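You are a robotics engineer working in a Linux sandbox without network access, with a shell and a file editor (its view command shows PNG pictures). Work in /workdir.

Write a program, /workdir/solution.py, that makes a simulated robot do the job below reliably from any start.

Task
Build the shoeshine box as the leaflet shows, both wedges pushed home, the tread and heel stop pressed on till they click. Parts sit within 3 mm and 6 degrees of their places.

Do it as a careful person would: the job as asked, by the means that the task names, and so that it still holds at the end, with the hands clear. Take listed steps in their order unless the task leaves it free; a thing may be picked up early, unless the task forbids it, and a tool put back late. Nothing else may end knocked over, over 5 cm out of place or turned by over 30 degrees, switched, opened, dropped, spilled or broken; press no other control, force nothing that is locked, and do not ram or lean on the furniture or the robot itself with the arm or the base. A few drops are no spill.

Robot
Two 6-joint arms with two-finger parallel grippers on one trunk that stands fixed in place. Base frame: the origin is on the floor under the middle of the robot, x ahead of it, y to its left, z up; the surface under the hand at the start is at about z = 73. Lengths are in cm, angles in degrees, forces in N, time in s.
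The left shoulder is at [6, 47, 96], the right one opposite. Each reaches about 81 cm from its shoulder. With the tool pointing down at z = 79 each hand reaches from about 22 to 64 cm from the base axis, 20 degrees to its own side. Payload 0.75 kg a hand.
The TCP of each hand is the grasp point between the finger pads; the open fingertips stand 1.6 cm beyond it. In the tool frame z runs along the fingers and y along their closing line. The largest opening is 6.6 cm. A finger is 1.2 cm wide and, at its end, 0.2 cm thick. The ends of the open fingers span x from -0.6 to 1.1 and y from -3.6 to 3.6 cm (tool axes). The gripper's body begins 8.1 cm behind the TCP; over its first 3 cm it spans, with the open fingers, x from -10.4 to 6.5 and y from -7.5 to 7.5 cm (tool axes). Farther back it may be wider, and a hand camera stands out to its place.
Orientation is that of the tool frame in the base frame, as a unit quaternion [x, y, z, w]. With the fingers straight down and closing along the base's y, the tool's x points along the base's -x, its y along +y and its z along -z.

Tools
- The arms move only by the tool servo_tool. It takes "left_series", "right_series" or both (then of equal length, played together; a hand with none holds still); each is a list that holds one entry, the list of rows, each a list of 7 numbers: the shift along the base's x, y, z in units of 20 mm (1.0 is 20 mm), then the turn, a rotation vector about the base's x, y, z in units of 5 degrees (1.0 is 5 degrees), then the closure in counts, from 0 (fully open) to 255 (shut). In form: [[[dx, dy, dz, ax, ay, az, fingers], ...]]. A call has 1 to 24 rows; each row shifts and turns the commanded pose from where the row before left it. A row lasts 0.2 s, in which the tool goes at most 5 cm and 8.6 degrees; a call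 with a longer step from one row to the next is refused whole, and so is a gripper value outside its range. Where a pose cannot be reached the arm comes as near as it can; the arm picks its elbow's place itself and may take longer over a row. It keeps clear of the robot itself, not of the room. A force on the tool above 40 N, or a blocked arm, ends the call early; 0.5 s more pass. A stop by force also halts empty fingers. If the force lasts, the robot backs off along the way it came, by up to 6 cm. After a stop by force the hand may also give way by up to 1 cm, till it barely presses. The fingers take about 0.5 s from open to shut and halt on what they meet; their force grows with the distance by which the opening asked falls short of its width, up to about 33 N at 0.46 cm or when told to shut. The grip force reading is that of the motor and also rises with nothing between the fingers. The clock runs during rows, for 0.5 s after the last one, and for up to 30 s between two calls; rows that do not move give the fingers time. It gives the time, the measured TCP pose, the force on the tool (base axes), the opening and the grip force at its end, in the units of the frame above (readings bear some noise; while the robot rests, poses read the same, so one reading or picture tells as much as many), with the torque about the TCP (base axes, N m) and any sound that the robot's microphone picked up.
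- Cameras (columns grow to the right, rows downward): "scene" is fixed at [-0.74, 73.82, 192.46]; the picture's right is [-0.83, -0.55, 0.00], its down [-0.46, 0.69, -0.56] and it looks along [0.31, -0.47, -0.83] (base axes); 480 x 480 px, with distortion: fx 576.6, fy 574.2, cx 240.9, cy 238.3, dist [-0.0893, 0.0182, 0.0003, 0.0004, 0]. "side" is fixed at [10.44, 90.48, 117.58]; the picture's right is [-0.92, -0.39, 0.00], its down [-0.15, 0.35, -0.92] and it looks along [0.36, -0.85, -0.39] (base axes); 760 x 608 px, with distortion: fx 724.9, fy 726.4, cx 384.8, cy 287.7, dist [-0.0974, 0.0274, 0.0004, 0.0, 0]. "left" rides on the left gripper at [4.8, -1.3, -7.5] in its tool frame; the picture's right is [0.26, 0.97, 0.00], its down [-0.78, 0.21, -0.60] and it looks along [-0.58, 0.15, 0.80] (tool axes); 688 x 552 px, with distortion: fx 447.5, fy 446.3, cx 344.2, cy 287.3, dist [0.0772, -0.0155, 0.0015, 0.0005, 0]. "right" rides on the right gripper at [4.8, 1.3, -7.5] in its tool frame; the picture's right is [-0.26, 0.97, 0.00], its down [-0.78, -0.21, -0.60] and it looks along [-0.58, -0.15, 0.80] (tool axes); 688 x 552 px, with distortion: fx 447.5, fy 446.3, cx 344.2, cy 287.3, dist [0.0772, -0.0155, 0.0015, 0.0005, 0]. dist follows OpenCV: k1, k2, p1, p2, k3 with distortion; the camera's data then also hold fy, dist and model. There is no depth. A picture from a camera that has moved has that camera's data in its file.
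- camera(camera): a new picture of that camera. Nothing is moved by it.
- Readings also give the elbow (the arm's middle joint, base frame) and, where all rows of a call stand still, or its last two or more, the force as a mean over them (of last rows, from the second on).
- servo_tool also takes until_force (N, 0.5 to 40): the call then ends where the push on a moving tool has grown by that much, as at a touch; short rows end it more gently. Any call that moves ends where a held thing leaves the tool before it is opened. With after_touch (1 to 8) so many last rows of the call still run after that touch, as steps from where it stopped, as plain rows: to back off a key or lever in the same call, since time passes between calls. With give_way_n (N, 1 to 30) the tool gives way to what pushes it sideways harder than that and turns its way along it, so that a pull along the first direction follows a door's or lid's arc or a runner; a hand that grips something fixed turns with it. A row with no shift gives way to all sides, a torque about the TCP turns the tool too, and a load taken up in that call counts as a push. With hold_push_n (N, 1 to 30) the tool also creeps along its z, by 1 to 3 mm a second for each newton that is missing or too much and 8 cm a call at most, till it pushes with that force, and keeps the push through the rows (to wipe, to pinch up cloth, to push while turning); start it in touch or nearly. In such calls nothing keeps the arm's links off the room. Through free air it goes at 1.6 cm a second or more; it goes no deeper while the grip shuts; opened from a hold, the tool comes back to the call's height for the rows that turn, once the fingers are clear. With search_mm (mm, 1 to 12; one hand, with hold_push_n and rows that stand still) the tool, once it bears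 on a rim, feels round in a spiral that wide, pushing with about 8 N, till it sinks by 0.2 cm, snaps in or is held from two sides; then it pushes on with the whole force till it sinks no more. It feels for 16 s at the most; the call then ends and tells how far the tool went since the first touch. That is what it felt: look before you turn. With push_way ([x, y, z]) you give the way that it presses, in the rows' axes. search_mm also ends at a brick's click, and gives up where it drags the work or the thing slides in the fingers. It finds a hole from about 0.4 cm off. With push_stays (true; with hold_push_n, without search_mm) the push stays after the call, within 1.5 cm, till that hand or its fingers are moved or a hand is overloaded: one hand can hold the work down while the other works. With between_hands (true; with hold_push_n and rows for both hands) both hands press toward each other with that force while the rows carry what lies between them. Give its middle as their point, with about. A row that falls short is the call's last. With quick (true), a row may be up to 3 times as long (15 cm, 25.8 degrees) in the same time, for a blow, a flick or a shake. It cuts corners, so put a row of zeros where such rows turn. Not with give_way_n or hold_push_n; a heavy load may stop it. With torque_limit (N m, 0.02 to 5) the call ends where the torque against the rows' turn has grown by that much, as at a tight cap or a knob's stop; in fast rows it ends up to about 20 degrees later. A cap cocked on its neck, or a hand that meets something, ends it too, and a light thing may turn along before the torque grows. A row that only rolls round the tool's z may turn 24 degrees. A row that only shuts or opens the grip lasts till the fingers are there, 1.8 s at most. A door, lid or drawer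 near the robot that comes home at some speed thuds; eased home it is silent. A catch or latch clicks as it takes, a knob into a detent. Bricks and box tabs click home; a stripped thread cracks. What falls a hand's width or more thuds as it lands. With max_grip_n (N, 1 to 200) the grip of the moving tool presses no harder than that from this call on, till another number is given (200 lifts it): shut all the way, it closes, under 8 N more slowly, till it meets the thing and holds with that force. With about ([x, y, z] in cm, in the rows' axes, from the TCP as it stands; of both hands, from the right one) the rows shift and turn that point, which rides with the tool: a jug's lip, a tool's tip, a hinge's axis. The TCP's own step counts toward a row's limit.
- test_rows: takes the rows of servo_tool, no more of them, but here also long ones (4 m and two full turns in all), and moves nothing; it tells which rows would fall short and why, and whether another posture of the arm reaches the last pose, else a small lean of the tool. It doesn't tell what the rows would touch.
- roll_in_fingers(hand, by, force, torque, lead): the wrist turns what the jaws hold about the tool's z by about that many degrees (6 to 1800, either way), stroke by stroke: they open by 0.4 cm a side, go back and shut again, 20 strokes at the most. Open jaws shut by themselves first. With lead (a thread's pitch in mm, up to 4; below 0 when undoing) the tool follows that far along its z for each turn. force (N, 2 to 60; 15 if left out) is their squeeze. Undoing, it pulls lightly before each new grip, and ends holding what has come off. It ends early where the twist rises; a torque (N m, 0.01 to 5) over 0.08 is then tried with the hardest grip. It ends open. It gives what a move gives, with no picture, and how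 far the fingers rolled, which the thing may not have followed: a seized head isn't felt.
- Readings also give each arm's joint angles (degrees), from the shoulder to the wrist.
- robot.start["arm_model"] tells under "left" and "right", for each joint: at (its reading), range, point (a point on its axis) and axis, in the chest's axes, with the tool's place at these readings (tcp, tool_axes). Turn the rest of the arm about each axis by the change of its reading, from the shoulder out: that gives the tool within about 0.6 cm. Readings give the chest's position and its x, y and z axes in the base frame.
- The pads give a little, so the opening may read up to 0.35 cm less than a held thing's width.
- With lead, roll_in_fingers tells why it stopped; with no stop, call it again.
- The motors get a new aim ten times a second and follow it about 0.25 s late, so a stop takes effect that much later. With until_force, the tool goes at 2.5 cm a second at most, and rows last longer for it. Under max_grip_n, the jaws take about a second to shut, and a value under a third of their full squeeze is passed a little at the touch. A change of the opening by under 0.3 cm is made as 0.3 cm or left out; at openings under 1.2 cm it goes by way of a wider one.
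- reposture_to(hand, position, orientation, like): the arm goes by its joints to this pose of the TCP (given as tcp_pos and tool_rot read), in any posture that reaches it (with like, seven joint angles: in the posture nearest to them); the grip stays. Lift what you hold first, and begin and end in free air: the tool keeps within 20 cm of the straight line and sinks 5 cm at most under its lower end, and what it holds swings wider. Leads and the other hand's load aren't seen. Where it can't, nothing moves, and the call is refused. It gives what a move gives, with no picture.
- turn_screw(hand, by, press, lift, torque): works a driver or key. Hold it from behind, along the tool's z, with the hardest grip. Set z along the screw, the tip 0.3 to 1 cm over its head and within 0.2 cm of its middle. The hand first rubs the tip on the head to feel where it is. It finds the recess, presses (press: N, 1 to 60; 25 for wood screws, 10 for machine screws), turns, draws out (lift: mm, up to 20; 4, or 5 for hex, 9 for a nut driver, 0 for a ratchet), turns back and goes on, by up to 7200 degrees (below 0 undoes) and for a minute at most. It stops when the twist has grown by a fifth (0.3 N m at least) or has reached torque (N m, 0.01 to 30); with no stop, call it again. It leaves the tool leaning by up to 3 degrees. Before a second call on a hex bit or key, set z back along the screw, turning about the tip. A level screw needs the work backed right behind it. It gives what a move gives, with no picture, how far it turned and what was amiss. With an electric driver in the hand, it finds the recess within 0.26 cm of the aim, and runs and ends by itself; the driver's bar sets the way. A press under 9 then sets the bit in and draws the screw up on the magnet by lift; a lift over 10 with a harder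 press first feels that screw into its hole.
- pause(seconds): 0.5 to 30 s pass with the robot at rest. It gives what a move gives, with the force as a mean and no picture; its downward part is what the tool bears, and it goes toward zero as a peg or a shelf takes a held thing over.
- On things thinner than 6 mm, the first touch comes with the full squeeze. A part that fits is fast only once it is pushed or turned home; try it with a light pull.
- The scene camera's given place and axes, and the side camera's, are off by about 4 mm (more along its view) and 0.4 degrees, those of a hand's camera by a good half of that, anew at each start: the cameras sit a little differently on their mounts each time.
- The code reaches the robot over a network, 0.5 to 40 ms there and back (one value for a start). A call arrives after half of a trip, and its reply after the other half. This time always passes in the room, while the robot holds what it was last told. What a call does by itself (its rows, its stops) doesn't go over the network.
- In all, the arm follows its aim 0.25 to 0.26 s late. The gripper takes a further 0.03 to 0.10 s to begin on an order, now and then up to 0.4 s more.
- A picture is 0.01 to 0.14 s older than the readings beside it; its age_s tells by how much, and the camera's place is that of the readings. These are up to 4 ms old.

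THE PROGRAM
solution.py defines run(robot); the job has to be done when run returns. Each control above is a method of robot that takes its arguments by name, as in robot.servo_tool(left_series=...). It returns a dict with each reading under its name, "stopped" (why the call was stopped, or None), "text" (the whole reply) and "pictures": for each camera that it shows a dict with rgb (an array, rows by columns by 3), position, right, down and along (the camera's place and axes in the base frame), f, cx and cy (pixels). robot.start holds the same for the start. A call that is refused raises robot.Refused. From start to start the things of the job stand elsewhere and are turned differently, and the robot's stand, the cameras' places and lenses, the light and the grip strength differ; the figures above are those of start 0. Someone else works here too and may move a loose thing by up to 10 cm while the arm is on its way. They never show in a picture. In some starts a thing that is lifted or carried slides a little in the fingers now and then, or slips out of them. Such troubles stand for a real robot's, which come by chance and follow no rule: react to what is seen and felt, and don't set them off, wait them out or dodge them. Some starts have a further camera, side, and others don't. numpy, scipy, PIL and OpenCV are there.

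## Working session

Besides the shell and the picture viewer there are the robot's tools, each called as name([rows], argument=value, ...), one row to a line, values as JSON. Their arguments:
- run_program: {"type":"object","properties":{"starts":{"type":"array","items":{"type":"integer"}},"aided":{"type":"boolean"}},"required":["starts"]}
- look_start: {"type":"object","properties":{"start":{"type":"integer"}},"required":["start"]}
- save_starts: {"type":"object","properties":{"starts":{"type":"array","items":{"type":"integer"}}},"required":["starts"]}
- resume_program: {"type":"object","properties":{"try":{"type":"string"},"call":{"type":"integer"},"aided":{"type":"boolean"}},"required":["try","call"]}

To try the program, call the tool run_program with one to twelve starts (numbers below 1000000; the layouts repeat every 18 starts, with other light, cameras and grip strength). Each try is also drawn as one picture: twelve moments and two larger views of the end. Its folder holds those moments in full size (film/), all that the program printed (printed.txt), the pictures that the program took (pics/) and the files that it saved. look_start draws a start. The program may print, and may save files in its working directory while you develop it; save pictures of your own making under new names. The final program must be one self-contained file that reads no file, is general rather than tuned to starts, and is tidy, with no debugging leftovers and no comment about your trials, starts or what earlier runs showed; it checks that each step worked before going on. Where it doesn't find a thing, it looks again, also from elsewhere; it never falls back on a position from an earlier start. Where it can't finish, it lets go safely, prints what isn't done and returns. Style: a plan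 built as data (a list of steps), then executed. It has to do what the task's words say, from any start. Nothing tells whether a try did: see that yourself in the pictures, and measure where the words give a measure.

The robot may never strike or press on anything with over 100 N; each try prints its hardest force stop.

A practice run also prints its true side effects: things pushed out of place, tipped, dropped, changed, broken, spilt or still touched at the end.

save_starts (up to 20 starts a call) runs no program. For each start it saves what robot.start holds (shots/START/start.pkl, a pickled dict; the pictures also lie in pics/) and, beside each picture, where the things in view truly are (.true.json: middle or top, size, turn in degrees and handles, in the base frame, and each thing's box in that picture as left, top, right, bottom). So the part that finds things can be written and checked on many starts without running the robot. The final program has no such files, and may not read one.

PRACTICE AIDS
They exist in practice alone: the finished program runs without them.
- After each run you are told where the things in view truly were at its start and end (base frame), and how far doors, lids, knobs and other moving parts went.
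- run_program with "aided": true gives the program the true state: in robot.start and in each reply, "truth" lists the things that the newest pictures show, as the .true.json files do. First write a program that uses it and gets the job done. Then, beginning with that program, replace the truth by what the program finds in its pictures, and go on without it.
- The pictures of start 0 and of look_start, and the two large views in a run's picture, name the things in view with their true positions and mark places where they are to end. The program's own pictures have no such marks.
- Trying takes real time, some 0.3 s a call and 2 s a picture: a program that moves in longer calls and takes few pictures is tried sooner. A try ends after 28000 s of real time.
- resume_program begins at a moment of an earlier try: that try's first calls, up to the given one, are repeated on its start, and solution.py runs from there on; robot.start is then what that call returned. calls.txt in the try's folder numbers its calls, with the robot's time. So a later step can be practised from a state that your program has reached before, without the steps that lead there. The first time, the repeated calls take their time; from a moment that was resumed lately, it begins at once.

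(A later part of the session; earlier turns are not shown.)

```bash
cd /workdir; cat src/25_finding.py src/30_motion.py
```

```text
# ---------------------------------------------------------------- finding things anywhere on the table

CELL, MAP_CORNER, MAP_SIZE = 0.3, np.array([14.0, -70.0, TABLE - 0.15]), (230, 430, 90)
HUES = {"red": (-12, 17, 0.25, 9), "brown": (15, 43, 0.09, 0.55), "tan": (42, 67, 0.22, 0.85), "brass": (66, 95, 0.3, 9)}


def band(value, low, high, soft):
    return np.clip(np.minimum(value - low, high - value) / soft + 0.5, 0, 1)


def whites(views):
    """The colour that the grey table has in each camera."""
    grid = np.array(list(itertools.product(range(26, 58, 2), range(-38, 50, 2), [TABLE])))
    seen = {side: np.vstack([sample(view.rgb, view.project(grid)[0])[view.shows(grid)] + 1.0
                             for view in views if view.side == side]) for side in SIDES}
    return {side: np.median(rgb / rgb[:, 1:2], 0) for side, rgb in seen.items()}


def coloured(view, colour, white):
    """How surely each pixel has a colour; for grey, the logarithm of its brightness."""
    rgb = np.log(cv2.GaussianBlur(view.rgb.astype(np.float32), (0, 0), 1) / white.astype(np.float32) + 5)
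    warm, yellow = rgb[..., 0] - rgb[..., 1], rgb[..., 1] - rgb[..., 2]
    hue, saturation, light = np.degrees(np.arctan2(yellow, warm)), np.hypot(warm, yellow), rgb[..., 1]
    if colour == "grey":
        return light
    if colour == "black":
        table = np.percentile(light[::4, ::4], 70)
        return band(saturation, -1, 0.15, 0.05) * band(light - table, -2.2, -0.55, 0.15)
    low, high, pale, deep = HUES[colour]
    sure = band(hue, low, high, 6) * band(saturation, pale, deep, pale / 2.5)
    return cv2.morphologyEx(sure, cv2.MORPH_CLOSE, np.ones((17, 17))) if colour == "brass" else sure


class Atlas:
    """What many views say of one colour, laid over each other at each height above the table."""

    def __init__(self, views, colour, white, known=()):
        self.views, self.layers, self.levels = views, [], {}
        for view in views:
            rows, columns = view.rgb.shape[:2]
            downward = -view.pose[2, :3] @ np.linalg.inv(view.matrix)
            steep = downward[0] * np.arange(columns) + downward[1] * np.arange(rows)[:, None] + downward[2]
            weight = view.open_pixels * np.clip(steep - 0.2, 0, 0.5).astype(np.float32)
            for thing in known:
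                if thing.kind.colour == colour and view.project(thing.skin)[1].any():
                    shade = cv2.convexHull(view.project(thing.skin)[0].astype(np.int32))
                    cv2.fillConvexPoly(weight, shade, 0)
                    cv2.polylines(weight, [shade], True, 0, 9)
            layer = np.dstack([coloured(view, colour, white[view.side]), weight]).astype(np.float32)
            self.layers.append(cv2.undistort(layer, view.matrix, view.dist))

    def from_above(self, height):
        """Each view's value and weight as they fall on a level plane."""
        plane = np.array([(CELL, 0, MAP_CORNER[0]), (0, CELL, MAP_CORNER[1]), (0, 0, height), (0, 0, 1)])
        for view, layer in zip(self.views, self.layers):
            warped = cv2.warpPerspective(layer, view.matrix @ inverse(view.pose)[:3] @ plane, MAP_SIZE[:2],
                                         flags=cv2.INTER_LINEAR | cv2.WARP_INVERSE_MAP)
            yield warped[..., 0], warped[..., 1]

    def level(self, k):
        if k not in self.levels:
            total, weights = np.zeros((2, MAP_SIZE[1], MAP_SIZE[0]), np.float32)
            for value, weight in self.from_above(MAP_CORNER[2] + k * CELL):
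                total, weights = total + value * weight, weights + weight
            self.levels[k] = total / (weights + 0.25)
        return self.levels[k]

    def at(self, points):
        cells = np.round((points - MAP_CORNER) / CELL).astype(int).clip(0, np.subtract(MAP_SIZE, 1))
        used = np.bincount(cells[..., 2].ravel()) > 0
        stack = np.stack([self.level(k) for k in np.flatnonzero(used)])
        return stack[(np.cumsum(used) - 1)[cells[..., 2]], cells[..., 1], cells[..., 0]]


def distinct(poses, scores, half, count):
    """The best of the poses in which a box with these half sizes lies in clearly different ways."""
    axes = poses[:, :3, :3]
    marks = np.c_[poses[:, :3, 3], ((axes * half) @ np.swapaxes(axes, 1, 2)).reshape(-1, 9)]
    scores, kept = scores.copy(), []
    while len(kept) < count and np.isfinite(scores.max()):
        kept.append(scores.argmax())
        scores[np.abs(marks - marks[kept[-1]]).max(1) < 1.5] = -np.inf
    return kept


def hunt_by_colour(atlas, things, free):
    """Motions that bring the things, as one body, onto their colour, each with its score.

    The body turns about the vertical; a free one may also rise and tilt.
    """
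    random = np.random.default_rng(0)
    skin = np.vstack([thing.skin for thing in things])
    low, high = skin.min(0), skin.max(0)
    points = random.uniform(low - (1.3, 1.3, 0), high + (1.3, 1.3, 0), (6000, 3))
    depth = np.min([thing.distance(points) for thing in things], 0)
    middle = (low + high) / 2 * (1, 1, 0) + np.median(points[depth < 0, 2]) * Z
    inside, around = (points[m][:50] - middle for m in (depth < -0.15, (depth > 0.7) & (depth < 1.3)))
    size = np.linalg.norm(inside, axis=1).max()

    def scores(poses):
        return atlas.at(carry(poses, inside)).mean(-1) - 0.8 * atlas.at(carry(poses, around)).mean(-1)

    tries = []
    for height in middle[2] + np.array([0, 1.4] if free else [0]):
        level = atlas.level(round((height - MAP_CORNER[2]) / CELL))
        cells = np.argwhere(level > 0.6 * min(level.max(), 0.6))[:, ::-1]
        if len(cells):
            turns = turn(Z, random.uniform(0, 360, 8000))
            places = MAP_CORNER[:2] + CELL * random.choice(cells, 8000) - (turns @ random.choice(inside, 8000)[..., None])[:, :2, 0]
            tries.append(frame(turns, np.c_[places, np.full(8000, height)]))
    if not tries:
        return []
    poses = np.vstack(tries)
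    poses = poses[distinct(poses, scores(poses), (high - low) / 2, 16)]
    for step in np.geomspace(0.8, 0.1, 10):
        twists = random.normal(0, step, (len(poses), 60, 6)) * (1, 1, 0.5 * free, 0.7 * free / size, 0.7 * free / size, 1 / size)
        twists[:, 0] = 0
        turns = Rotation.from_rotvec(twists[..., 3:].reshape(-1, 3)).as_matrix().reshape(len(poses), -1, 3, 3)
        near = frame(turns @ poses[:, None, :3, :3], poses[:, None, :3, 3] + twists[..., :3])
        sunk = np.maximum(TABLE - carry(near, inside)[..., 2].min(-1), 0)
        poses = near[np.arange(len(poses)), (scores(near) - sunk - 0.1 * (1 - near[..., 2, 2])).argmax(1)]
    found = scores(poses)
    return [(poses[k] @ frame(place=-middle), found[k]) for k in distinct(poses, found, (high - low) / 2, 6)]


def hunt_by_outline(atlas, thing, known):
    """Motions that bring the top outline of a flat grey thing onto edges that all views agree on."""
    prism = thing.kind.prisms[0]
    total, weights = np.zeros(MAP_SIZE[1::-1] + (2,), np.float32), 0.25
    for value, weight in atlas.from_above(TABLE + prism.high):
        dx, dy = (cv2.Sobel(value, cv2.CV_32F, *order) / 8 for order in ((1, 0), (0, 1)))
        weight = cv2.erode(weight, np.ones((3, 3)))
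        total += np.dstack([dx * dx - dy * dy, 2 * dx * dy]) * (weight / (dx * dx + dy * dy + 0.03 ** 2))[..., None]
        weights = weights + weight
    total = cv2.GaussianBlur(total / weights[..., None], (0, 0), 0.8)
    for other in known:
        shade = cv2.convexHull(np.round((other.skin - MAP_CORNER)[:, :2] / CELL).astype(np.int32))
        cv2.polylines(cv2.fillConvexPoly(total, shade, (0, 0)), [shade], True, (0, 0), 3)
    rows = prism.edges()
    rows = rows[(rows[:, 2] == prism.high) & (np.abs(rows[:, 5]) < 0.5)]
    half, poses, scores = int(thing.kind.reach / CELL) + 2, [], []
    padded = cv2.copyMakeBorder(total, half, half, half, half, cv2.BORDER_CONSTANT)
    for yaw in np.arange(0, 360, 3):
        cells = np.round(carry(at(yaw=yaw), rows[:, :3])[:, :2] / CELL).astype(int) + half
        double = 2 * (np.arctan2(rows[:, 7], rows[:, 6]) + np.radians(yaw))
        pattern = np.zeros((2 * half + 1, 2 * half + 1, 2), np.float32)
        np.add.at(pattern, (cells[:, 1], cells[:, 0]), np.c_[np.cos(double), np.sin(double)] * rows[:, 12:13])
        match = cv2.matchTemplate(padded, pattern, cv2.TM_CCORR) / rows[:, 12].sum()
        _, best, _, cell = cv2.minMaxLoc(match)
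        poses.append(at(*(MAP_CORNER[:2] + CELL * np.array(cell)), TABLE, yaw))
        scores.append(best)
    poses, scores = np.array(poses), np.array(scores)
    return [(poses[k] @ inverse(thing.pose), 2 * scores[k]) for k in distinct(poses, scores, thing.kind.half, 4)]


def nearest_views(views, things, others, count=8):
    """The views that show the things largest."""
    points = np.vstack([thing.skin[::len(thing.kind.skin) // 12 + 1] for thing in things])
    sizes = np.array([view.shows(points, others).mean() / np.linalg.norm(view.eye - points.mean(0)) for view in views])
    return [views[k] for k in np.argsort(-sizes)[:count] if sizes[k] > 0]


def footing(thing, others):
    """How far a thing floats over the table and the other things; below zero, how far it sinks into them."""
    skin = thing.skin
    return min([skin[:, 2].min() - TABLE] + [other.distance(skin).min() for other in others])


def tried(views, things, known, lift, tilt, free):
    """Fits a guess to the edges in the views, and says how believable it is then."""
    shaped = [thing for thing in things if thing.kind.colour]
    views, before = [copy.copy(view) for view in nearest_views(views, shaped, known)], shaped[0].pose
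    if len(views) < 2:
        return 0.0
    swing = min(25 / shaped[0].kind.reach, 8)
    for scale in (1, 0.4):
        group = Group(shaped, lying(0.3, swing, lift, tilt * swing) * scale)
        fit(views, [group], known + things, 12, view_spread=0.7, most=70)
    for thing in things[len(shaped):]:
        thing.pose = shaped[0].pose @ inverse(before) @ thing.pose
    shown = np.mean([len(nearest_views(views, [thing], known)) > 1 for thing in shaped])
    return group.support * shown - (0.5 * max(abs(footing(things[0], known)) - 0.15, 0) if free else 0)


def guesses(body, motion, middle, known, free):
    """Poses worth a try for a body that was roughly found, each with how free it is to rise and to tilt."""
    level = at(*carry(motion, middle)[:2], yaw=heading(motion)) @ at(*-middle[:2])
    for flip in (frame(), at(*middle[:2], yaw=180) @ at(*-middle[:2])):
        yield level @ flip, 0.15, 0.05
        if free:
            lift = next(z for z in np.arange(0, 30, 0.1) if footing(
                Thing(body[0].kind, at(z=z) @ level @ flip @ body[0].pose), known) > -0.05)
            if lift > 0.4:
                yield at(z=lift) @ level @ flip, 0.15, 0.05
            yield motion @ flip, 0.25, 1.0


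def find(views, white, bodies, known, free=False, hint=None):
    """Finds one of the bodies (lists of things, the likeliest first) and returns it where it is, or None.

    A hint is the body where it was last seen.
    """
    kind, best, most = bodies[0][0].kind, None, 0.45
    if hint:
        things = [copy.copy(thing) for thing in hint]
        belief = tried(views, things, known, 0.1, 0.3 if free else 0.05, free)
        note("   hint", kind.name, belief, things[0].middle - hint[0].middle)
        if belief > (0.8 if kind.reach < 4 else 0.62):
            return things
        if belief > most:
            best, most = things, belief
    atlas, options = Atlas(views, kind.colour, white, known if kind.colour != "grey" else ()), []
    middles = [np.mean([thing.middle for thing in body if thing.kind.colour == kind.colour], 0) for body in bodies]
    for rank, body in enumerate(bodies):
        alike = [thing for thing in body if thing.kind.colour == kind.colour]
        found = hunt_by_outline(atlas, body[0], known) if kind.colour == "grey" else hunt_by_colour(atlas, alike, free)
        options += [(score, carry(motion, middles[rank]), rank, motion) for motion, score in found if score > 0.15]
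    options.sort(key=lambda option: -option[0])
    for tries in range(6):
        if not options or (tries and most > 0.64):
            break
        top, place = options[0][:2]
        here = {option[2]: option[3] for option in options[::-1]
                if np.linalg.norm((option[1] - place)[:2]) < 1.5 and option[0] > 0.7 * top}
        options = [option for option in options if np.linalg.norm((option[1] - place)[:2]) >= 1.5]
        for rank in sorted(here):
            for motion, lift, tilt in guesses(bodies[rank], here[rank], middles[rank], known, free) if most < 0.85 else ():
                things = [Thing(thing.kind, motion @ thing.pose, thing.seat) for thing in bodies[rank]]
                belief = tried(views, things, known, lift, tilt, free) - 0.03 * (rank > 0) - 0.03 * tilt
                if belief > most:
                    best, most = things, belief
    note("   found", kind.name, most, best and best[0].middle, best and best[0].pose[2, :3])
    return best


def lying_ways(kind):
    return [[Thing(kind, kind.resting(rest))] for rest in kind.rests]


class Clutter:
    """The room taken by whatever else stands about: textured things, and anything low away from the kit."""

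    CORNER, SIZE = np.array([0, -90, TABLE]), (110, 180, 50)

    def __init__(self, views, pairs, things, white):
        self.rim = cv2.convexHull(np.vstack([thing.skin[:, :2] for thing in things]).astype(np.float32))
        points, miss, sine = meetings(np.array([view.pose for view in views]), pairs)
        points = points[(np.abs(miss) < 0.003) & (sine > 0.12) & (points[:, 2] > TABLE + 1)]
        points = points[cKDTree(points).query_ball_point(points, 0.5, return_length=True) > 2]
        points = points[(np.min([thing.distance(points) for thing in things], 0) > 1.5) & (self.inside(points) < 5)]
        cells = np.stack(np.meshgrid(*map(np.arange, self.SIZE[:2]), indexing="ij"), -1).reshape(-1, 2)
        height = np.minimum(0.9 * (-self.inside(cells + self.CORNER[:2]) - 7), 12).reshape(self.SIZE[:2])
        height[:19] = -1
        cells = np.round(points - self.CORNER).astype(int)
        cells = cells[((cells >= 0) & (cells < self.SIZE)).all(1) & (points[:, 0] > 22)]
        np.maximum.at(height, (cells[:, 0], cells[:, 1]), cells[:, 2])
        self.field = distance_transform_edt(np.arange(self.SIZE[2]) > height[..., None]) - 1.5
        self.dark = Atlas(views, "black", white, things).level(0)

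    def inside(self, points):
        """How far points lie inside the outline of the kit as it was first found."""
        return np.array([cv2.pointPolygonTest(self.rim, (float(p[0]), float(p[1])), True) for p in points])

    def firm(self, points):
        """Which points lie over the table top that is known to be there."""
        cells = np.round((points[:, :2] - MAP_CORNER[:2]) / CELL).astype(int).clip(0, np.subtract(MAP_SIZE[:2], 1))
        return (self.inside(points) > -1) & (self.dark[cells[:, 1], cells[:, 0]] < 0.55)

    def distance(self, points):
        cells = np.round(points - self.CORNER).astype(int).clip(0, np.subtract(self.SIZE, 1))
        return self.field[cells[..., 0], cells[..., 1], cells[..., 2]]


# ---------------------------------------------------------------- driving the soft arms

SAG = np.array([(0.05, -0.36, 0.04, 0, -0.05, 0), (0, 1.74, 0.85, 2.3, 1.8, 0)])
FRICTION = np.array([(0.08, 0.07, 0.31, 0.08, 0.12, 0.08), (0, 0.84, 0.14, 0, 0, 0)])
WIDEST = 6.6
ROW_UNITS = np.array([2, 2, 2, 5, 5, 5])


class Arm:
    """What is known of one arm: its readings, the pose it was last told, and what it holds."""

    def __init__(self, side, calibration):
        self.side, self.calibration, self.nominal = side, calibration, Linkage(side)
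        self.q = self.opening = self.aim = self.held = self.grasp = self.grip = None
        self.closure, self.trim, self.adrift = 0, np.zeros(6), True

    @property
    def linkage(self):
        return self.calibration[self.side]

    @property
    def tool(self):
        return self.linkage.forward(self.q)

    def solve(self, tool):
        return self.linkage.solve(tool)

    def read(self, reply):
        rotation = Rotation.from_quat(reply[self.side + "_tool_rot"]).as_matrix()
        self.q = self.nominal.solve(frame(rotation, reply[self.side + "_tcp_pos"]))
        joints = np.delete(reply[self.side + "_joint angles"], 2)
        if not np.abs(self.q - joints).max() < 0.3:
            self.q = joints
        self.opening = reply[self.side + "_opening"]
        if self.held:
            self.held.pose = self.tool @ self.grasp

    def aim_for(self, q, way=0.0):
        """The pose to ask for, so that joints that are going this way (-1 to 1 each) come to read q."""
        load = -self.nominal.twists(q, carry(self.nominal.forward(q), -12 * Z))[2]
        lag = SAG[0] + SAG[1] * load - way * (FRICTION[0] + FRICTION[1] * np.abs(load)) + self.trim
        return self.nominal.forward(q - lag)

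    def aims_along(self, path, dwell):
        """Aims for a path of joint angles that make up for sag and friction, and then rest on its end."""
        way, aims = np.zeros(6), []
        for step, q in zip(np.diff(np.vstack([self.q, path]), axis=0), path):
            way = np.clip(way + step / 0.2, -1, 1)
            aims.append(self.aim_for(q, way))
        return aims + aims[-1:] * dwell + [self.aim_for(path[-1])]

    def rows_to(self, aims):
        rows = []
        for aim in aims:
            for pose in between(self.aim, aim, 4.8, 8.3):
                rows.append([*(twist_to(self.aim, pose) / ROW_UNITS).tolist(), self.closure])
                self.aim = pose
        return rows


class Rig:
    """The robot's controls, with the readings kept up to date."""

    def __init__(self, robot):
        self.robot = robot
        self.calibration = {side: Linkage(side) for side in SIDES}
        self.arms = {side: Arm(side, self.calibration) for side in SIDES}
        self.reply, self.heard = robot.start, []
        for arm in self.arms.values():
            arm.read(robot.start)
            arm.aim = arm.aim_for(arm.q)

    def other(self, arm):
        return next(a for a in self.arms.values() if a is not arm)

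    def call(self, control, **arguments):
        try:
            self.reply = getattr(self.robot, control)(**arguments)
        except self.robot.Refused as refusal:
            raise Trouble(f"{control} was refused: {refusal}") from refusal
        for arm in self.arms.values():
            arm.read(self.reply)
        self.heard += [f"{key} {value}" for key, value in self.reply.items() if "sound" in key or "hear" in key]
        return self.reply

    def picture(self, arm):
        picture = self.robot.camera(camera=arm.side)["pictures"][arm.side]
        return View(arm.side, picture, {a.side: (a.q, a.opening) for a in self.arms.values()}, self.calibration)

    def play(self, aims, **options):
        """Sends each arm through its aims. Returns why it was cut short, if it was."""
        series = {arm: arm.rows_to(poses) for arm, poses in aims.items()}
        count = max(map(len, series.values()))
        for arm, rows in series.items():
            rows += [[0] * 6 + [arm.closure]] * (count - len(rows))
        for first in range(0, count, 24):
            reply = self.call("servo_tool", **{f"{arm.side}_series": [rows[first:first + 24]]
                                               for arm, rows in series.items()}, **options)
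            short = reply["stopped"] or next((key for key in reply if "out of reach" in key), None)
            if short:
                for arm in series:
                    arm.aim, arm.adrift = arm.nominal.forward(arm.q), True
                return short
        return None

    def anchor(self, arm):
        """Makes the pose that the arm was last told known exactly."""
        aim = arm.aim_for(arm.q)
        self.call("reposture_to", hand=arm.side, position=aim[:3, 3].tolist(),
                  orientation=Rotation.from_matrix(aim[:3, :3]).as_quat().tolist())
        arm.aim, arm.adrift = aim, False

    def follow(self, arm, path, dwell=0):
        """Goes along a path of joint angles on which nothing should stop the arm."""
        short = self.play({arm: arm.aims_along(path, dwell)})
        if short:
            raise Trouble(f"the {arm.side} arm stopped: {short}")

    def line(self, arm, goal, step=1.0, start=None):
        """Joint angles along the straight way of the tool to a goal."""
        path = arm.solve(between(arm.tool if start is None else start, goal, step, 3 * step))
        if np.isnan(path).any():
            raise Trouble(f"the {arm.side} arm is too short")
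        return path

    def slide(self, arm, goal, step=1.0):
        self.follow(arm, self.line(arm, goal, step), dwell=2)

    def settle(self, arm, goal, point=None, within=(0.1, 0.1, 0.15), step=1.0, tries=5):
        """Slides to a goal in free air, and corrects till a point that rides with the tool is where it should be."""
        local = np.zeros(3) if point is None else carry(inverse(arm.tool), point)
        for _ in range(tries):
            self.slide(arm, goal, step)
            arm.trim += 0.45 * np.clip(arm.q - arm.solve(goal), -1, 1)
            if (np.abs(carry(arm.tool, local) - carry(goal, local)) < within).all():
                return

    def grip(self, arm, opening):
        closure = int(np.clip(round(255 * (1 - opening / WIDEST)), 0, 255))
        if closure != arm.closure:
            arm.closure = closure
            self.play({arm: [arm.aim] * 2})
```

```bash
cd /workdir; cat src/40_planning.py src/50_workshop.py
```

```text
# ---------------------------------------------------------------- ways to hold the parts

PAD = np.array([0.22, 0.0, 0.8])
TIP_CORNERS = np.array([(-0.35, 0, TIP), (0.8, 0, TIP)])
LEANS = np.arange(-60, 61, 7.5)


@dataclass
class Grasp:
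    pose: np.ndarray
    width: float
    opening: float
    cost: float


def pointing(way, closing, pad, lowest=None):
    """The tool pose with its pads' middle at a point, or raised from there till its fingertips end at a height."""
    pose = frame(np.c_[np.cross(closing, way), closing, way], pad)
    pose[:3, 3] -= pose[:3, :3] @ PAD
    if lowest is not None:
        pose[2, 3] += lowest - carry(pose, TIP_CORNERS)[:, 2].min()
    return pose


def grasps(closing, width, pads, lowest=None, leans=LEANS, down=-Z, gap=0.8, cost=0.0):
    """Grasps across one width at each pad point (x, y, z, cost), with every lean and both ways round."""
    return [Grasp(pointing(turn(closing, lean) @ down, sign * closing, pad[:3], lowest), width,
                  min(width + 2 * gap, WIDEST), cost + pad[3])
            for pad in pads for lean in leans for sign in (1, -1)]


def spaced(offsets, height, cost_per_cm):
    return [(x, 0, height, abs(x) * cost_per_cm) for x in offsets]


def nipping(closing, width, middle, depth, cost=0.0):
    """Grasps from all round that end with the fingertips a little beyond a point."""
    choices = grasps(closing, width, [(*middle, 0)], leans=np.arange(-180, 180, 7.5), cost=cost)
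    return [Grasp(g.pose @ at(z=PAD[2] - TIP + depth), g.width, g.opening, g.cost) for g in choices]


GRASPS = {
    END: grasps(X, 3.0, [(0, 0, 15.6, 0)]) + grasps(Y, 1.2, [(0, 0, 14.4, 0), (0, 0, 11.5, 0.5)]),
    SIDE: grasps(Y, 0.9, spaced((0, -1.5, 1.5, -6.5, 6.5), 5.4, 0.4)),
    DIVIDER: grasps(Y, 0.9, spaced((0, -2, 2, -3.5, 3.5), 5.4, 0.3)),
    BRIDGE: grasps(Y, 5.5, spaced((0, -1.5, 1.5, -3, 3), 0, 1), lowest=0.2),
    WEDGE: grasps(Y, 1.0, [(-2.3, 0, 0, 0), (-0.8, 0, 0, 0)], lowest=0.2)
    + grasps(X, 5.6, [(0, 0, 0, 0)], lowest=0.15, leans=LEANS[4:-4], cost=4)
    + nipping(X, 5.6, (0, 0, 0.4), 0.0, 12),
    PILLAR: nipping(Y, 3.0, (0, 0, 2.6), 0.9) + nipping(Y, 3.0, (0, 0, 3.2), 0.7, 1),
    FOOTREST: grasps(Y, 4.0, [(-1.0, 0, 0, 0)], lowest=0.18),
    TREAD: grasps(Y, 4.4, [(0, 0, 0, 0)], lowest=0.1) + grasps(Y, 4.4, [(0, 0, 0, 0)], lowest=0.3, gap=0.4, cost=3)
    + grasps(X, 6.2, [(0, 0, 0, 0)], lowest=0.1, cost=5) + nipping(X, 6.2, (0, 0, 0.35), 0.5, 12),
    HEEL: nipping(X, 4.0, (0, 0, 0.8), 0.3) + nipping(X, 4.0, (0, 0, 0.85), 0.0, 2) + nipping(Y, 1.4, (0, 0, 0.7), 0.45, 1),
}
STRIP_GRASPS = grasps(X, 1.84, spaced((-13.08, 13.08), 0, 0), lowest=0.5, leans=LEANS[3:-3], gap=0.35)


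# ---------------------------------------------------------------- room to move

PARK = np.array([-5, -25, 110, 0, 90, 0.0])
EASY_LOW, EASY_HIGH = np.array([-100, -50, 58, -90, 35, -150]), np.array([100, 45, 130, 90, 105, 150])
HARD_LOW, HARD_HIGH = np.array([-120, -75, 30, -150, 14, -168]), np.array([120, 64, 152, 150, 119, 168])
FAR = 4.0


def strain(q):
    """How near joint angles come to the arm's limits: 0 when easy, endless when beyond them."""
    over = np.maximum((EASY_LOW - q) / (EASY_LOW - HARD_LOW), (q - EASY_HIGH) / (HARD_HIGH - EASY_HIGH)).clip(0)
    return np.where((over <= 1).all(-1), 4 * (over ** 2).sum(-1), np.inf)


def placed(poses, balls):
    centres = carry(poses, balls[..., :3])
    return np.concatenate([centres, np.broadcast_to(balls[..., 3:], centres.shape[:-1] + (1,))], -1)


def specks(points):
    return np.c_[points, np.zeros(len(points))]


def ball_gap(balls, others):
    gaps = np.linalg.norm(balls[..., None, :3] - others[:, :3], axis=-1) - balls[..., None, 3] - others[:, 3]
    return gaps.min((-1, -2))


class Scene:
    """The things that have been found, and spots of whatever else stands about."""

    def __init__(self):
        self.things, self.clutter = [], None

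    def of(self, *kinds):
        return [thing for thing in self.things if thing.kind in kinds]

    def but(self, *things):
        return [thing for thing in self.things if thing not in things]

    def gaps(self, balls, things):
        """For each set of balls, the least gap to the things, the clutter, the robot's stand and the table."""
        centres, radii = balls[..., :3].reshape(-1, 3), balls[..., 3].ravel()
        gap = np.minimum(centres[:, 2] - radii - TABLE, FAR)
        low, high = centres.min(0) - radii.max() - FAR, centres.max(0) + radii.max() + FAR
        for thing in [STAND, *things]:
            if (thing.middle + thing.kind.reach > low).all() and (thing.middle - thing.kind.reach < high).all():
                local = carry(inverse(thing.pose), centres)
                near = (np.abs(local - thing.kind.middle) - thing.kind.half).max(1) - radii < gap
                gap[near] = np.minimum(gap[near], thing.kind.distance(local[near]) - radii[near])
        if self.clutter is not None:
            gap = np.minimum(gap, self.clutter.distance(centres) - radii)
        return gap.reshape(balls.shape[:-1]).min(-1)

    def room(self, arm, path, opening, things, load=None):
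        """The gap round an arm, and round a load given as balls in the tool frame, at each of a path's postures."""
        tools = arm.linkage.forward(path)
        hand = placed(tools, hand_balls(arm.side, opening))
        parts = [hand, link_balls(arm.linkage, path)] + ([] if load is None else [placed(tools, load)])
        base = np.array([np.r_[arm.linkage.shoulder - drop * Z, 7] for drop in (0, 7)])
        return np.minimum(self.gaps(np.concatenate(parts, -2), things), ball_gap(hand[..., -len(HAND_BALLS):, :], base))


def bulk(arm, q):
    """Balls that take in a whole arm, with its fingers and what they hold, for keeping the arms apart."""
    extra = [(0, 0, -4.5, 5.5), (0, 0, -0.5, 4)]
    if arm.held:
        skin = carry(arm.grasp, arm.held.kind.skin)
        extra += [(*point, 2) for point in skin[np.unique(np.round(skin / 3), axis=0, return_index=True)[1]]]
    hand = np.vstack([HAND_BALLS * (1, SIDES[arm.side], 1, 1), extra])
    return np.concatenate([placed(arm.linkage.forward(q), hand), link_balls(arm.linkage, q)], -2)


def stepped(arm, stops):
    """A path that runs through joint angles in short steps."""
    pieces = []
    for start, end in zip(stops, stops[1:]):
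        far = apart(*arm.linkage.forward(np.array([start, end])))[0]
        pieces.append(np.linspace(start, end, int(max(np.abs(end - start).max() / 4.5, far / 2.2)) + 2)[1:])
    return np.vstack(pieces)


def route(scene, arm, goal, other, margin=1.8):
    """A path of joint angles to the goal that keeps clear of all things and of the other arm, or None."""
    things = scene.but(arm.held, other.held)
    load = specks(carry(arm.grasp, arm.held.kind.skin)) if arm.held else None
    opening, obstacle = max(arm.opening, WIDEST * (1 - arm.closure / 255)), bulk(other, other.q)

    def gaps(path):
        return np.minimum(scene.room(arm, path, opening, things, load), ball_gap(bulk(arm, path), obstacle) - 1.5)

    ends = np.array([arm.q, goal])
    tools, end_gaps = arm.linkage.forward(ends), gaps(ends)

    def free(path):
        if not np.isfinite(strain(path[1:-1])).all() and np.isfinite(strain(ends)).all():
            return False
        places = arm.linkage.forward(path)[:, None, :3, 3]
        needed = np.minimum((end_gaps - 0.3 + 0.15 * np.linalg.norm(places - tools[:, :3, 3], axis=-1)).min(1), margin)
        return all((gaps(path[k::4]) >= needed[k::4]).all() for k in range(min(4, len(path))))

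    def raised(k, lift, pull):
        inward = unit((arm.linkage.shoulder - tools[k, :3, 3]) * (1, 1, 0))
        return arm.solve(shifted(tools[k], lift * Z + pull * inward))

    random = np.random.default_rng(0)
    ways = [[]] + [[raised(0, a, a / 3), raised(1, b, b / 3)] for a, b in
                   ((3, 3), (7, 1), (1, 7), (7, 7), (13, 2), (2, 13), (13, 7), (7, 13), (13, 13), (20, 7), (7, 20))]
    for _ in range(80):
        middle = ends.mean(0) + random.normal((0, -14, 0, 0, 0, 0), (14, 12, 14, 12, 12, 12))
        first, last = (raised(k, random.uniform(0, 12), random.uniform(0, 8)) for k in (0, 1))
        ways.append([first, middle, last])
    ways = [[ends[0], *way, goal] for way in ways if np.isfinite(way).all()]
    paths = (stepped(arm, way) for way in ways)
    return next((path for path in paths if free(path)), None)


def backed(tool, far=4.5):
    """Where the tool stands before it takes hold, and after it has let go."""
    return frame(place=far * unit(Z - tool[..., :3, 2])) @ tool


def hold_costs(scene, arm, choices, poses, shifts, things=None):
    """The cost of each grasp on a thing at each pose, if the hand must also pass the shifts and back away.

    Without things, only the arm's reach counts.
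    """
    tools = poses[:, None] @ np.array([grasp.pose for grasp in choices])
    stops = [tools, backed(tools, 2), backed(tools), *(shifted(tools, shift) for shift in shifts)]
    q = arm.solve(np.stack(stops))
    lean, roll = np.degrees(np.arccos(np.clip(-tools[..., 2, 2], -1, 1))), np.abs(tools[..., 2, 1])
    cost = strain(q).max(0) + (lean / 40) ** 2 + np.where(roll < 0.65, 6 * roll, np.inf)
    cost[lean > 75] = np.inf
    if things is not None and np.isfinite(cost).any():
        open_to = np.broadcast_to([grasp.opening for grasp in choices], cost.shape)
        kept = np.isfinite(cost)
        gap = np.min([scene.room(arm, stop[kept], open_to[kept], things) for stop in q], 0)
        cost[kept] += np.where(gap > 0.04, 12 * np.maximum(0.35 - gap, 0), np.inf)
    return cost


def vantages(scene, arm, other, point, distances):
    """Postures, clear of all things, from which the arm's camera sees a point between and beyond its fingers."""
    grid = np.array(list(itertools.product(range(0, 360, 20), (12, 27, 43, 60, 78), distances, range(0, 360, 30))), float)
    sight = turn(Z, grid[:, 0]) @ turn(Y, 90 + grid[:, 1]) @ turn(Z, grid[:, 3])
    eye = frame(sight, point - grid[:, 2:3] * sight[..., 2])
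    q = arm.solve(eye @ inverse(frame(turn(Y, -24), (4.8, 1.3 * arm.linkage.sign, -7.5))))
    cost = strain(q) + np.abs(q - arm.q).max(1) / 150
    q, cost = q.reshape(-1, 12, 6), np.nan_to_num(cost, nan=np.inf, posinf=np.inf).reshape(-1, 12)
    order = np.argsort(cost, 1)[:, :2]
    q, cost = np.take_along_axis(q, order[..., None], 1), np.take_along_axis(cost, order, 1)
    kept = cost < 4
    if kept.any():
        kept[kept] = (scene.room(arm, q[kept], WIDEST, scene.things) > 2) & (
            ball_gap(bulk(arm, q[kept]), bulk(other, other.q)) > 3.5)
    kept[:, 1] &= ~kept[:, 0]
    return q[kept], cost[kept]


def telling(view, thing, things, pivot):
    """How much a view tells of a thing's pose about a pivot, as an information matrix."""
    points, ways, weight = outline(view, thing, things, 40)
    sight = points - view.eye
    pull = unit(np.cross(ways, sight)) * view.matrix[0, 0] / np.linalg.norm(sight, axis=1, keepdims=True)
    twists = np.c_[pull, np.cross(points - pivot, pull) / 6]
    weight = weight / (1 + (np.linalg.norm(points - pivot, axis=1) / 8) ** 2)
    return (twists.T * weight) @ twists / 4


# ---------------------------------------------------------------- hands and eyes together

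SURVEY = np.array([
    (-25, 5, 95, 10, 110, -30), (25, -15, 120, -45, 65, -105), (45, 0, 115, -60, 65, -110), (60, 5, 100, -45, 45, -110),
    (45, 10, 85, -25, 65, -130), (55, 30, 55, -30, 75, -125), (10, 5, 90, 10, 110, 0), (55, 35, 50, 20, 105, 50),
    (35, 30, 50, 30, 90, 100), (0, -30, 125, 35, 80, 75), (0, 0, 100, 40, 65, 70)], float)
LIFT, ABOVE_ALL = 4.5, 107.0
FLAT_KINDS = (FLOOR, BRIDGE, TRAY, FOOTREST)
PART_KINDS = (BRIDGE, FOOTREST, SIDE, DIVIDER, END, WEDGE, PILLAR, HEEL, TREAD)


def note(*words):
    pass


class Workshop:
    """The robot with what it knows of the table, and its basic skills."""

    def __init__(self, robot):
        self.rig, self.scene = Rig(robot), Scene()
        self.arms = list(self.rig.arms.values())
        self.lens, self.white, self.site, self.reserved = {}, None, None, []

    @property
    def box(self):
        return [thing for thing in self.scene.things if thing.seat is not None]

    def loose(self, *kinds):
        return [thing for thing in self.scene.of(*(kinds or PART_KINDS)) if thing.seat is None]

    def go(self, arm, goal, dwell=0):
        """Goes to joint angles if there is a free way, and says whether there was one."""
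        path = route(self.scene, arm, goal, self.rig.other(arm)) if np.isfinite(goal).all() else None
        if path is not None:
            self.rig.follow(arm, path, dwell)
            if arm.adrift:
                self.rig.anchor(arm)
        return path is not None

    def travel(self, arm, tool):
        other = self.rig.other(arm)
        if not (self.go(arm, arm.solve(tool), 1) or (self.go(other, PARK) and self.go(arm, arm.solve(tool), 1))):
            raise Trouble(f"the {arm.side} arm finds no way")

    def park(self, arm):
        if np.abs(arm.q - PARK).max() > 8 and not self.go(arm, PARK):
            raise Trouble(f"the {arm.side} arm finds no way back")

    def picture(self, arm):
        self.lens[arm.side] = self.rig.picture(arm)
        return self.lens[arm.side]

    def first_survey(self):
        """Looks over the table from high up, calibrates the arms on what is seen, and finds the kit."""
        rig, views = self.rig, []
        for arm in self.arms:
            rig.slide(arm, frame(arm.tool[:3, :3], (*arm.tool[:2, 3], ABOVE_ALL)), 2)
            rig.follow(arm, stepped(arm, [arm.q, PARK]))
            rig.anchor(arm)
        for arm in self.arms:
            for q in SURVEY:
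                rig.follow(arm, stepped(arm, [arm.q, q]), dwell=2)
                views.append(self.picture(arm))
            rig.follow(arm, stepped(arm, [arm.q, PARK]))
        self.understand(views)

    def understand(self, views):
        calibration, pairs = self.rig.calibration, matched_spots(views)
        calibration.update(calibrate_by_texture(views, pairs))
        for view in views:
            view.calibrate(calibration)
        self.white, known = whites(views), []
        for body in [stocked_rack(), *(lying_ways(kind)[0] for kind in FLAT_KINDS)]:
            for thing, level in zip(find(views, self.white, [body], known) or [], body):
                known.append(Thing(thing.kind, at(*thing.pose[:2, 3], level.pose[2, 3], heading(thing.pose))))
        if len(known) < 8:
            raise Trouble("the kit is not found")
        for width in (12, 6):
            groups = [Group([thing], lying(0.25, 1.0, 0.02, 0.05)) for thing in known if thing.kind.colour]
            fit(views, groups, known, width, width / 12, calibration, most=80)
            for view in views:
                view.calibrate(calibration)
        self.scene.things = known
        self.find_missing(views, [])
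        self.scene.clutter = Clutter(views, pairs, self.scene.things, self.white)

    def find_missing(self, views, hints):
        for kind in dict.fromkeys(FLAT_KINDS + PART_KINDS):
            old = [[thing] for thing in hints if thing.kind is kind]
            for _ in range(kind.count - len(self.scene.of(kind))):
                self.scene.things += find(views, self.white, lying_ways(kind), self.scene.things,
                                          kind in PART_KINDS, old.pop() if old else None) or []

    def survey(self):
        """Looks over the whole table again with the hands that are free, and takes stock of everything."""
        views = []
        for arm in self.arms:
            self.park(arm)
        for arm in self.arms:
            if not arm.held:
                self.rig.grip(arm, WIDEST)
                views += [self.picture(arm) for q in SURVEY if self.go(arm, q, 2)]
                self.park(arm)
        held, rack = [arm.held for arm in self.arms if arm.held], self.scene.of(RACK)
        stocked = [thing for thing in self.loose(SIDE, DIVIDER, END) if thing not in held and thing.pose[2, 2] > 0.98
                   and any(r.distance(thing.middle[None] * (1, 1, 0) + TABLE * Z) < 0.1 for r in rack)]
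        hints = self.scene.but(*held, *self.box, *rack)
        bodies, self.scene.things = [self.box, stocked + rack], held
        for body in filter(None, bodies):
            found = find(views, self.white, [body], self.scene.things, hint=body) if body[0].kind.colour else None
            groups = [Group([thing], lying(0.08, 0.5, 0.06, 0.4)) for thing in found or [] if thing.kind.colour]
            if groups:
                fit([copy.copy(view) for view in views], groups, self.scene.things + found, 6, 0.7, most=80)
            gone = [group.things[0] for group in groups if group.support < 0.4 and group.seen > 60]
            note("   stock", [(g.things[0].kind.name, round(g.support, 2), int(g.seen)) for g in groups])
            self.scene.things += [thing for thing in found or (rack if body[-1] in rack else []) if thing not in gone]
        self.find_missing(views, hints)

    def look(self, arm, targets, point, count, views=(), distances=(18, 24, 30)):
        """Adds pictures from those places that tell most about the targets near a point."""
        other, views = self.rig.other(arm), list(views)
        self.rig.grip(arm, WIDEST)
        postures, costs = vantages(self.scene, arm, other, point, distances)
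        some = np.random.default_rng(int(self.rig.reply["clock"])).permutation(len(costs))[:45]
        postures, costs = postures[some], costs[some]

        def told(view):
            return np.array([telling(view, thing, self.scene.things, point) for thing in targets])

        gains = np.array([told(self.lens[arm.side].imagined(
            {arm.side: (q, WIDEST), other.side: (other.q, other.opening)}, self.rig.calibration)) for q in postures])
        known, wanted = np.eye(6) * 25 + sum(map(told, views)), len(views) + count
        for _ in range(min(len(costs), count + 4)):
            doubts = np.trace(np.linalg.inv(known + gains), axis1=-1, axis2=-2)
            best = np.argmin(np.log(doubts).mean(1) + 0.12 * costs)
            costs[best] = np.inf
            if self.go(arm, postures[best], 2):
                views.append(self.picture(arm))
                known = known + gains[best]
            if len(views) == wanted:
                break
        return views

    def inspect(self, thing, slack=1.5, arm=None):
        """Looks closely at a loose thing, which may be off by the slack, and learns exactly how it lies."""
        arm = arm or min((a for a in self.arms if not a.held), key=lambda a: np.linalg.norm(a.linkage.shoulder - thing.middle))
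        other = self.rig.other(arm)
        if np.linalg.norm(other.tool[:3, 3] - thing.middle) < 32:
            self.park(other)
        views = self.look(arm, [thing], thing.middle, 3, distances=(18, 24, 30) if slack < 2 else (26, 32, 38))
        found = len(views) > 1 and find(views, self.white, lying_ways(thing.kind), self.scene.but(thing),
                                        thing.kind is not FLOOR and thing.pose[2, 2] * thing.kind.half[2] < 3, [thing])
        if not found or np.linalg.norm(found[0].middle - thing.middle) > slack:
            raise Trouble(f"the {thing.kind.name} is not where it was")
        thing.pose = min(found[0].pose @ thing.kind.twins, key=lambda pose: apart(pose, thing.pose)[1])

    def measure(self, views, groups, width=12):
        """Fits the groups to the views. What is held is taken to ride with its hand from view to view."""
        for view in views:
            view.calibrate(self.rig.calibration)
            view.drift = {arm.held: view.arms[arm.side].tool @ inverse(arm.tool) for arm in self.arms if arm.held}
        before = [group.things[0].pose for group in groups]
        fit(views, groups, self.scene.things, width)
        for arm in self.arms:
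            if arm.held:
                arm.grasp = inverse(arm.tool) @ arm.held.pose
        for group, pose in zip(groups, before):
            note("  fit", group.things[0].kind.name, len(group.things), "views", len(views), "seen %d support %.2f" % (
                group.seen, group.support), twist_to(pose, group.things[0].pose))

    def in_hand(self, arm, shift=0.2, swing=2.5):
        """How a held part may sit otherwise than thought: least along the jaws, and swung most about them."""
        short = np.clip(5 / arm.held.kind.reach, 0.7, 1.6)
        return Group([arm.held], spread(arm.tool, (shift, 0.05, shift), short * swing * np.array([0.5, 1, 0.5])),
                     carry(arm.tool, PAD))

    def reach_for(self, arm, thing, grasp):
        """Closes the fingers on a thing, after a last look from just above it."""
        rig, before = self.rig, thing.pose
        self.travel(arm, backed(thing.pose @ grasp.pose))
        group = Group([thing], lying(0.08, 3 / thing.kind.reach, 0.06, 2 / thing.kind.reach))
        self.measure([self.picture(arm)], [group])
        if group.support < 0.3 and group.seen > 15:
            thing.pose = before
            raise Trouble(f"the {thing.kind.name} is not where it was")
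        rig.grip(arm, grasp.opening)
        goal = thing.pose @ grasp.pose
        rig.settle(arm, backed(goal, 2.8), within=(0.12, 0.12, 0.3))
        rig.settle(arm, backed(goal, 0.5), within=(0.12, 0.12, 0.2), step=0.7, tries=3)
        rig.settle(arm, goal, within=(0.15, 0.15, 0.1), step=0.4, tries=2)
        note("  at grasp", twist_to(goal, arm.tool))
        rig.grip(arm, 0)
        note("  closed", arm.opening, grasp.width, twist_to(goal, arm.tool))
        arm.grip = grasp
        if not -0.45 < arm.opening - grasp.width < 0.25:
            self.let_go(arm)
            raise Trouble(f"the fingers missed the {thing.kind.name}")
        miss = inverse(arm.tool) @ goal
        squared = frame(spin(spin_of(miss[:3, :3]) * Y), miss[:3, 3] * (1, 0, 1))
        arm.held, arm.grasp = thing, squared @ inverse(grasp.pose)

    def take(self, arm, thing, grasp):
        self.reach_for(arm, thing, grasp)
        self.rig.slide(arm, shifted(arm.tool, 1.0 * Z), 0.35)
        self.rig.slide(arm, shifted(arm.tool, (LIFT - 1) * Z), 0.8)
        self.check_grip(arm)

    def check_grip(self, arm):
        if arm.opening < arm.grip.width - 0.6:
            raise Trouble(f"the {arm.held.kind.name} slipped out of the {arm.side} hand")

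    def let_go(self, arm):
        arm.held = None
        self.rig.grip(arm, arm.grip.opening)
        self.rig.slide(arm, backed(arm.tool), 0.8)

    def set_down(self, arm, pose):
        part = arm.held
        self.travel(arm, shifted(pose, 3 * Z) @ inverse(arm.grasp))
        self.check_grip(arm)
        self.measure([self.picture(arm)], [self.in_hand(arm, 0.1, 2)])
        goal = pose @ inverse(arm.grasp)
        self.rig.settle(arm, shifted(goal, 0.6 * Z), within=(0.2, 0.2, 0.15))
        self.rig.slide(arm, shifted(goal, -0.05 * Z), 0.25)
        part.pose = pose
        self.let_go(arm)
```

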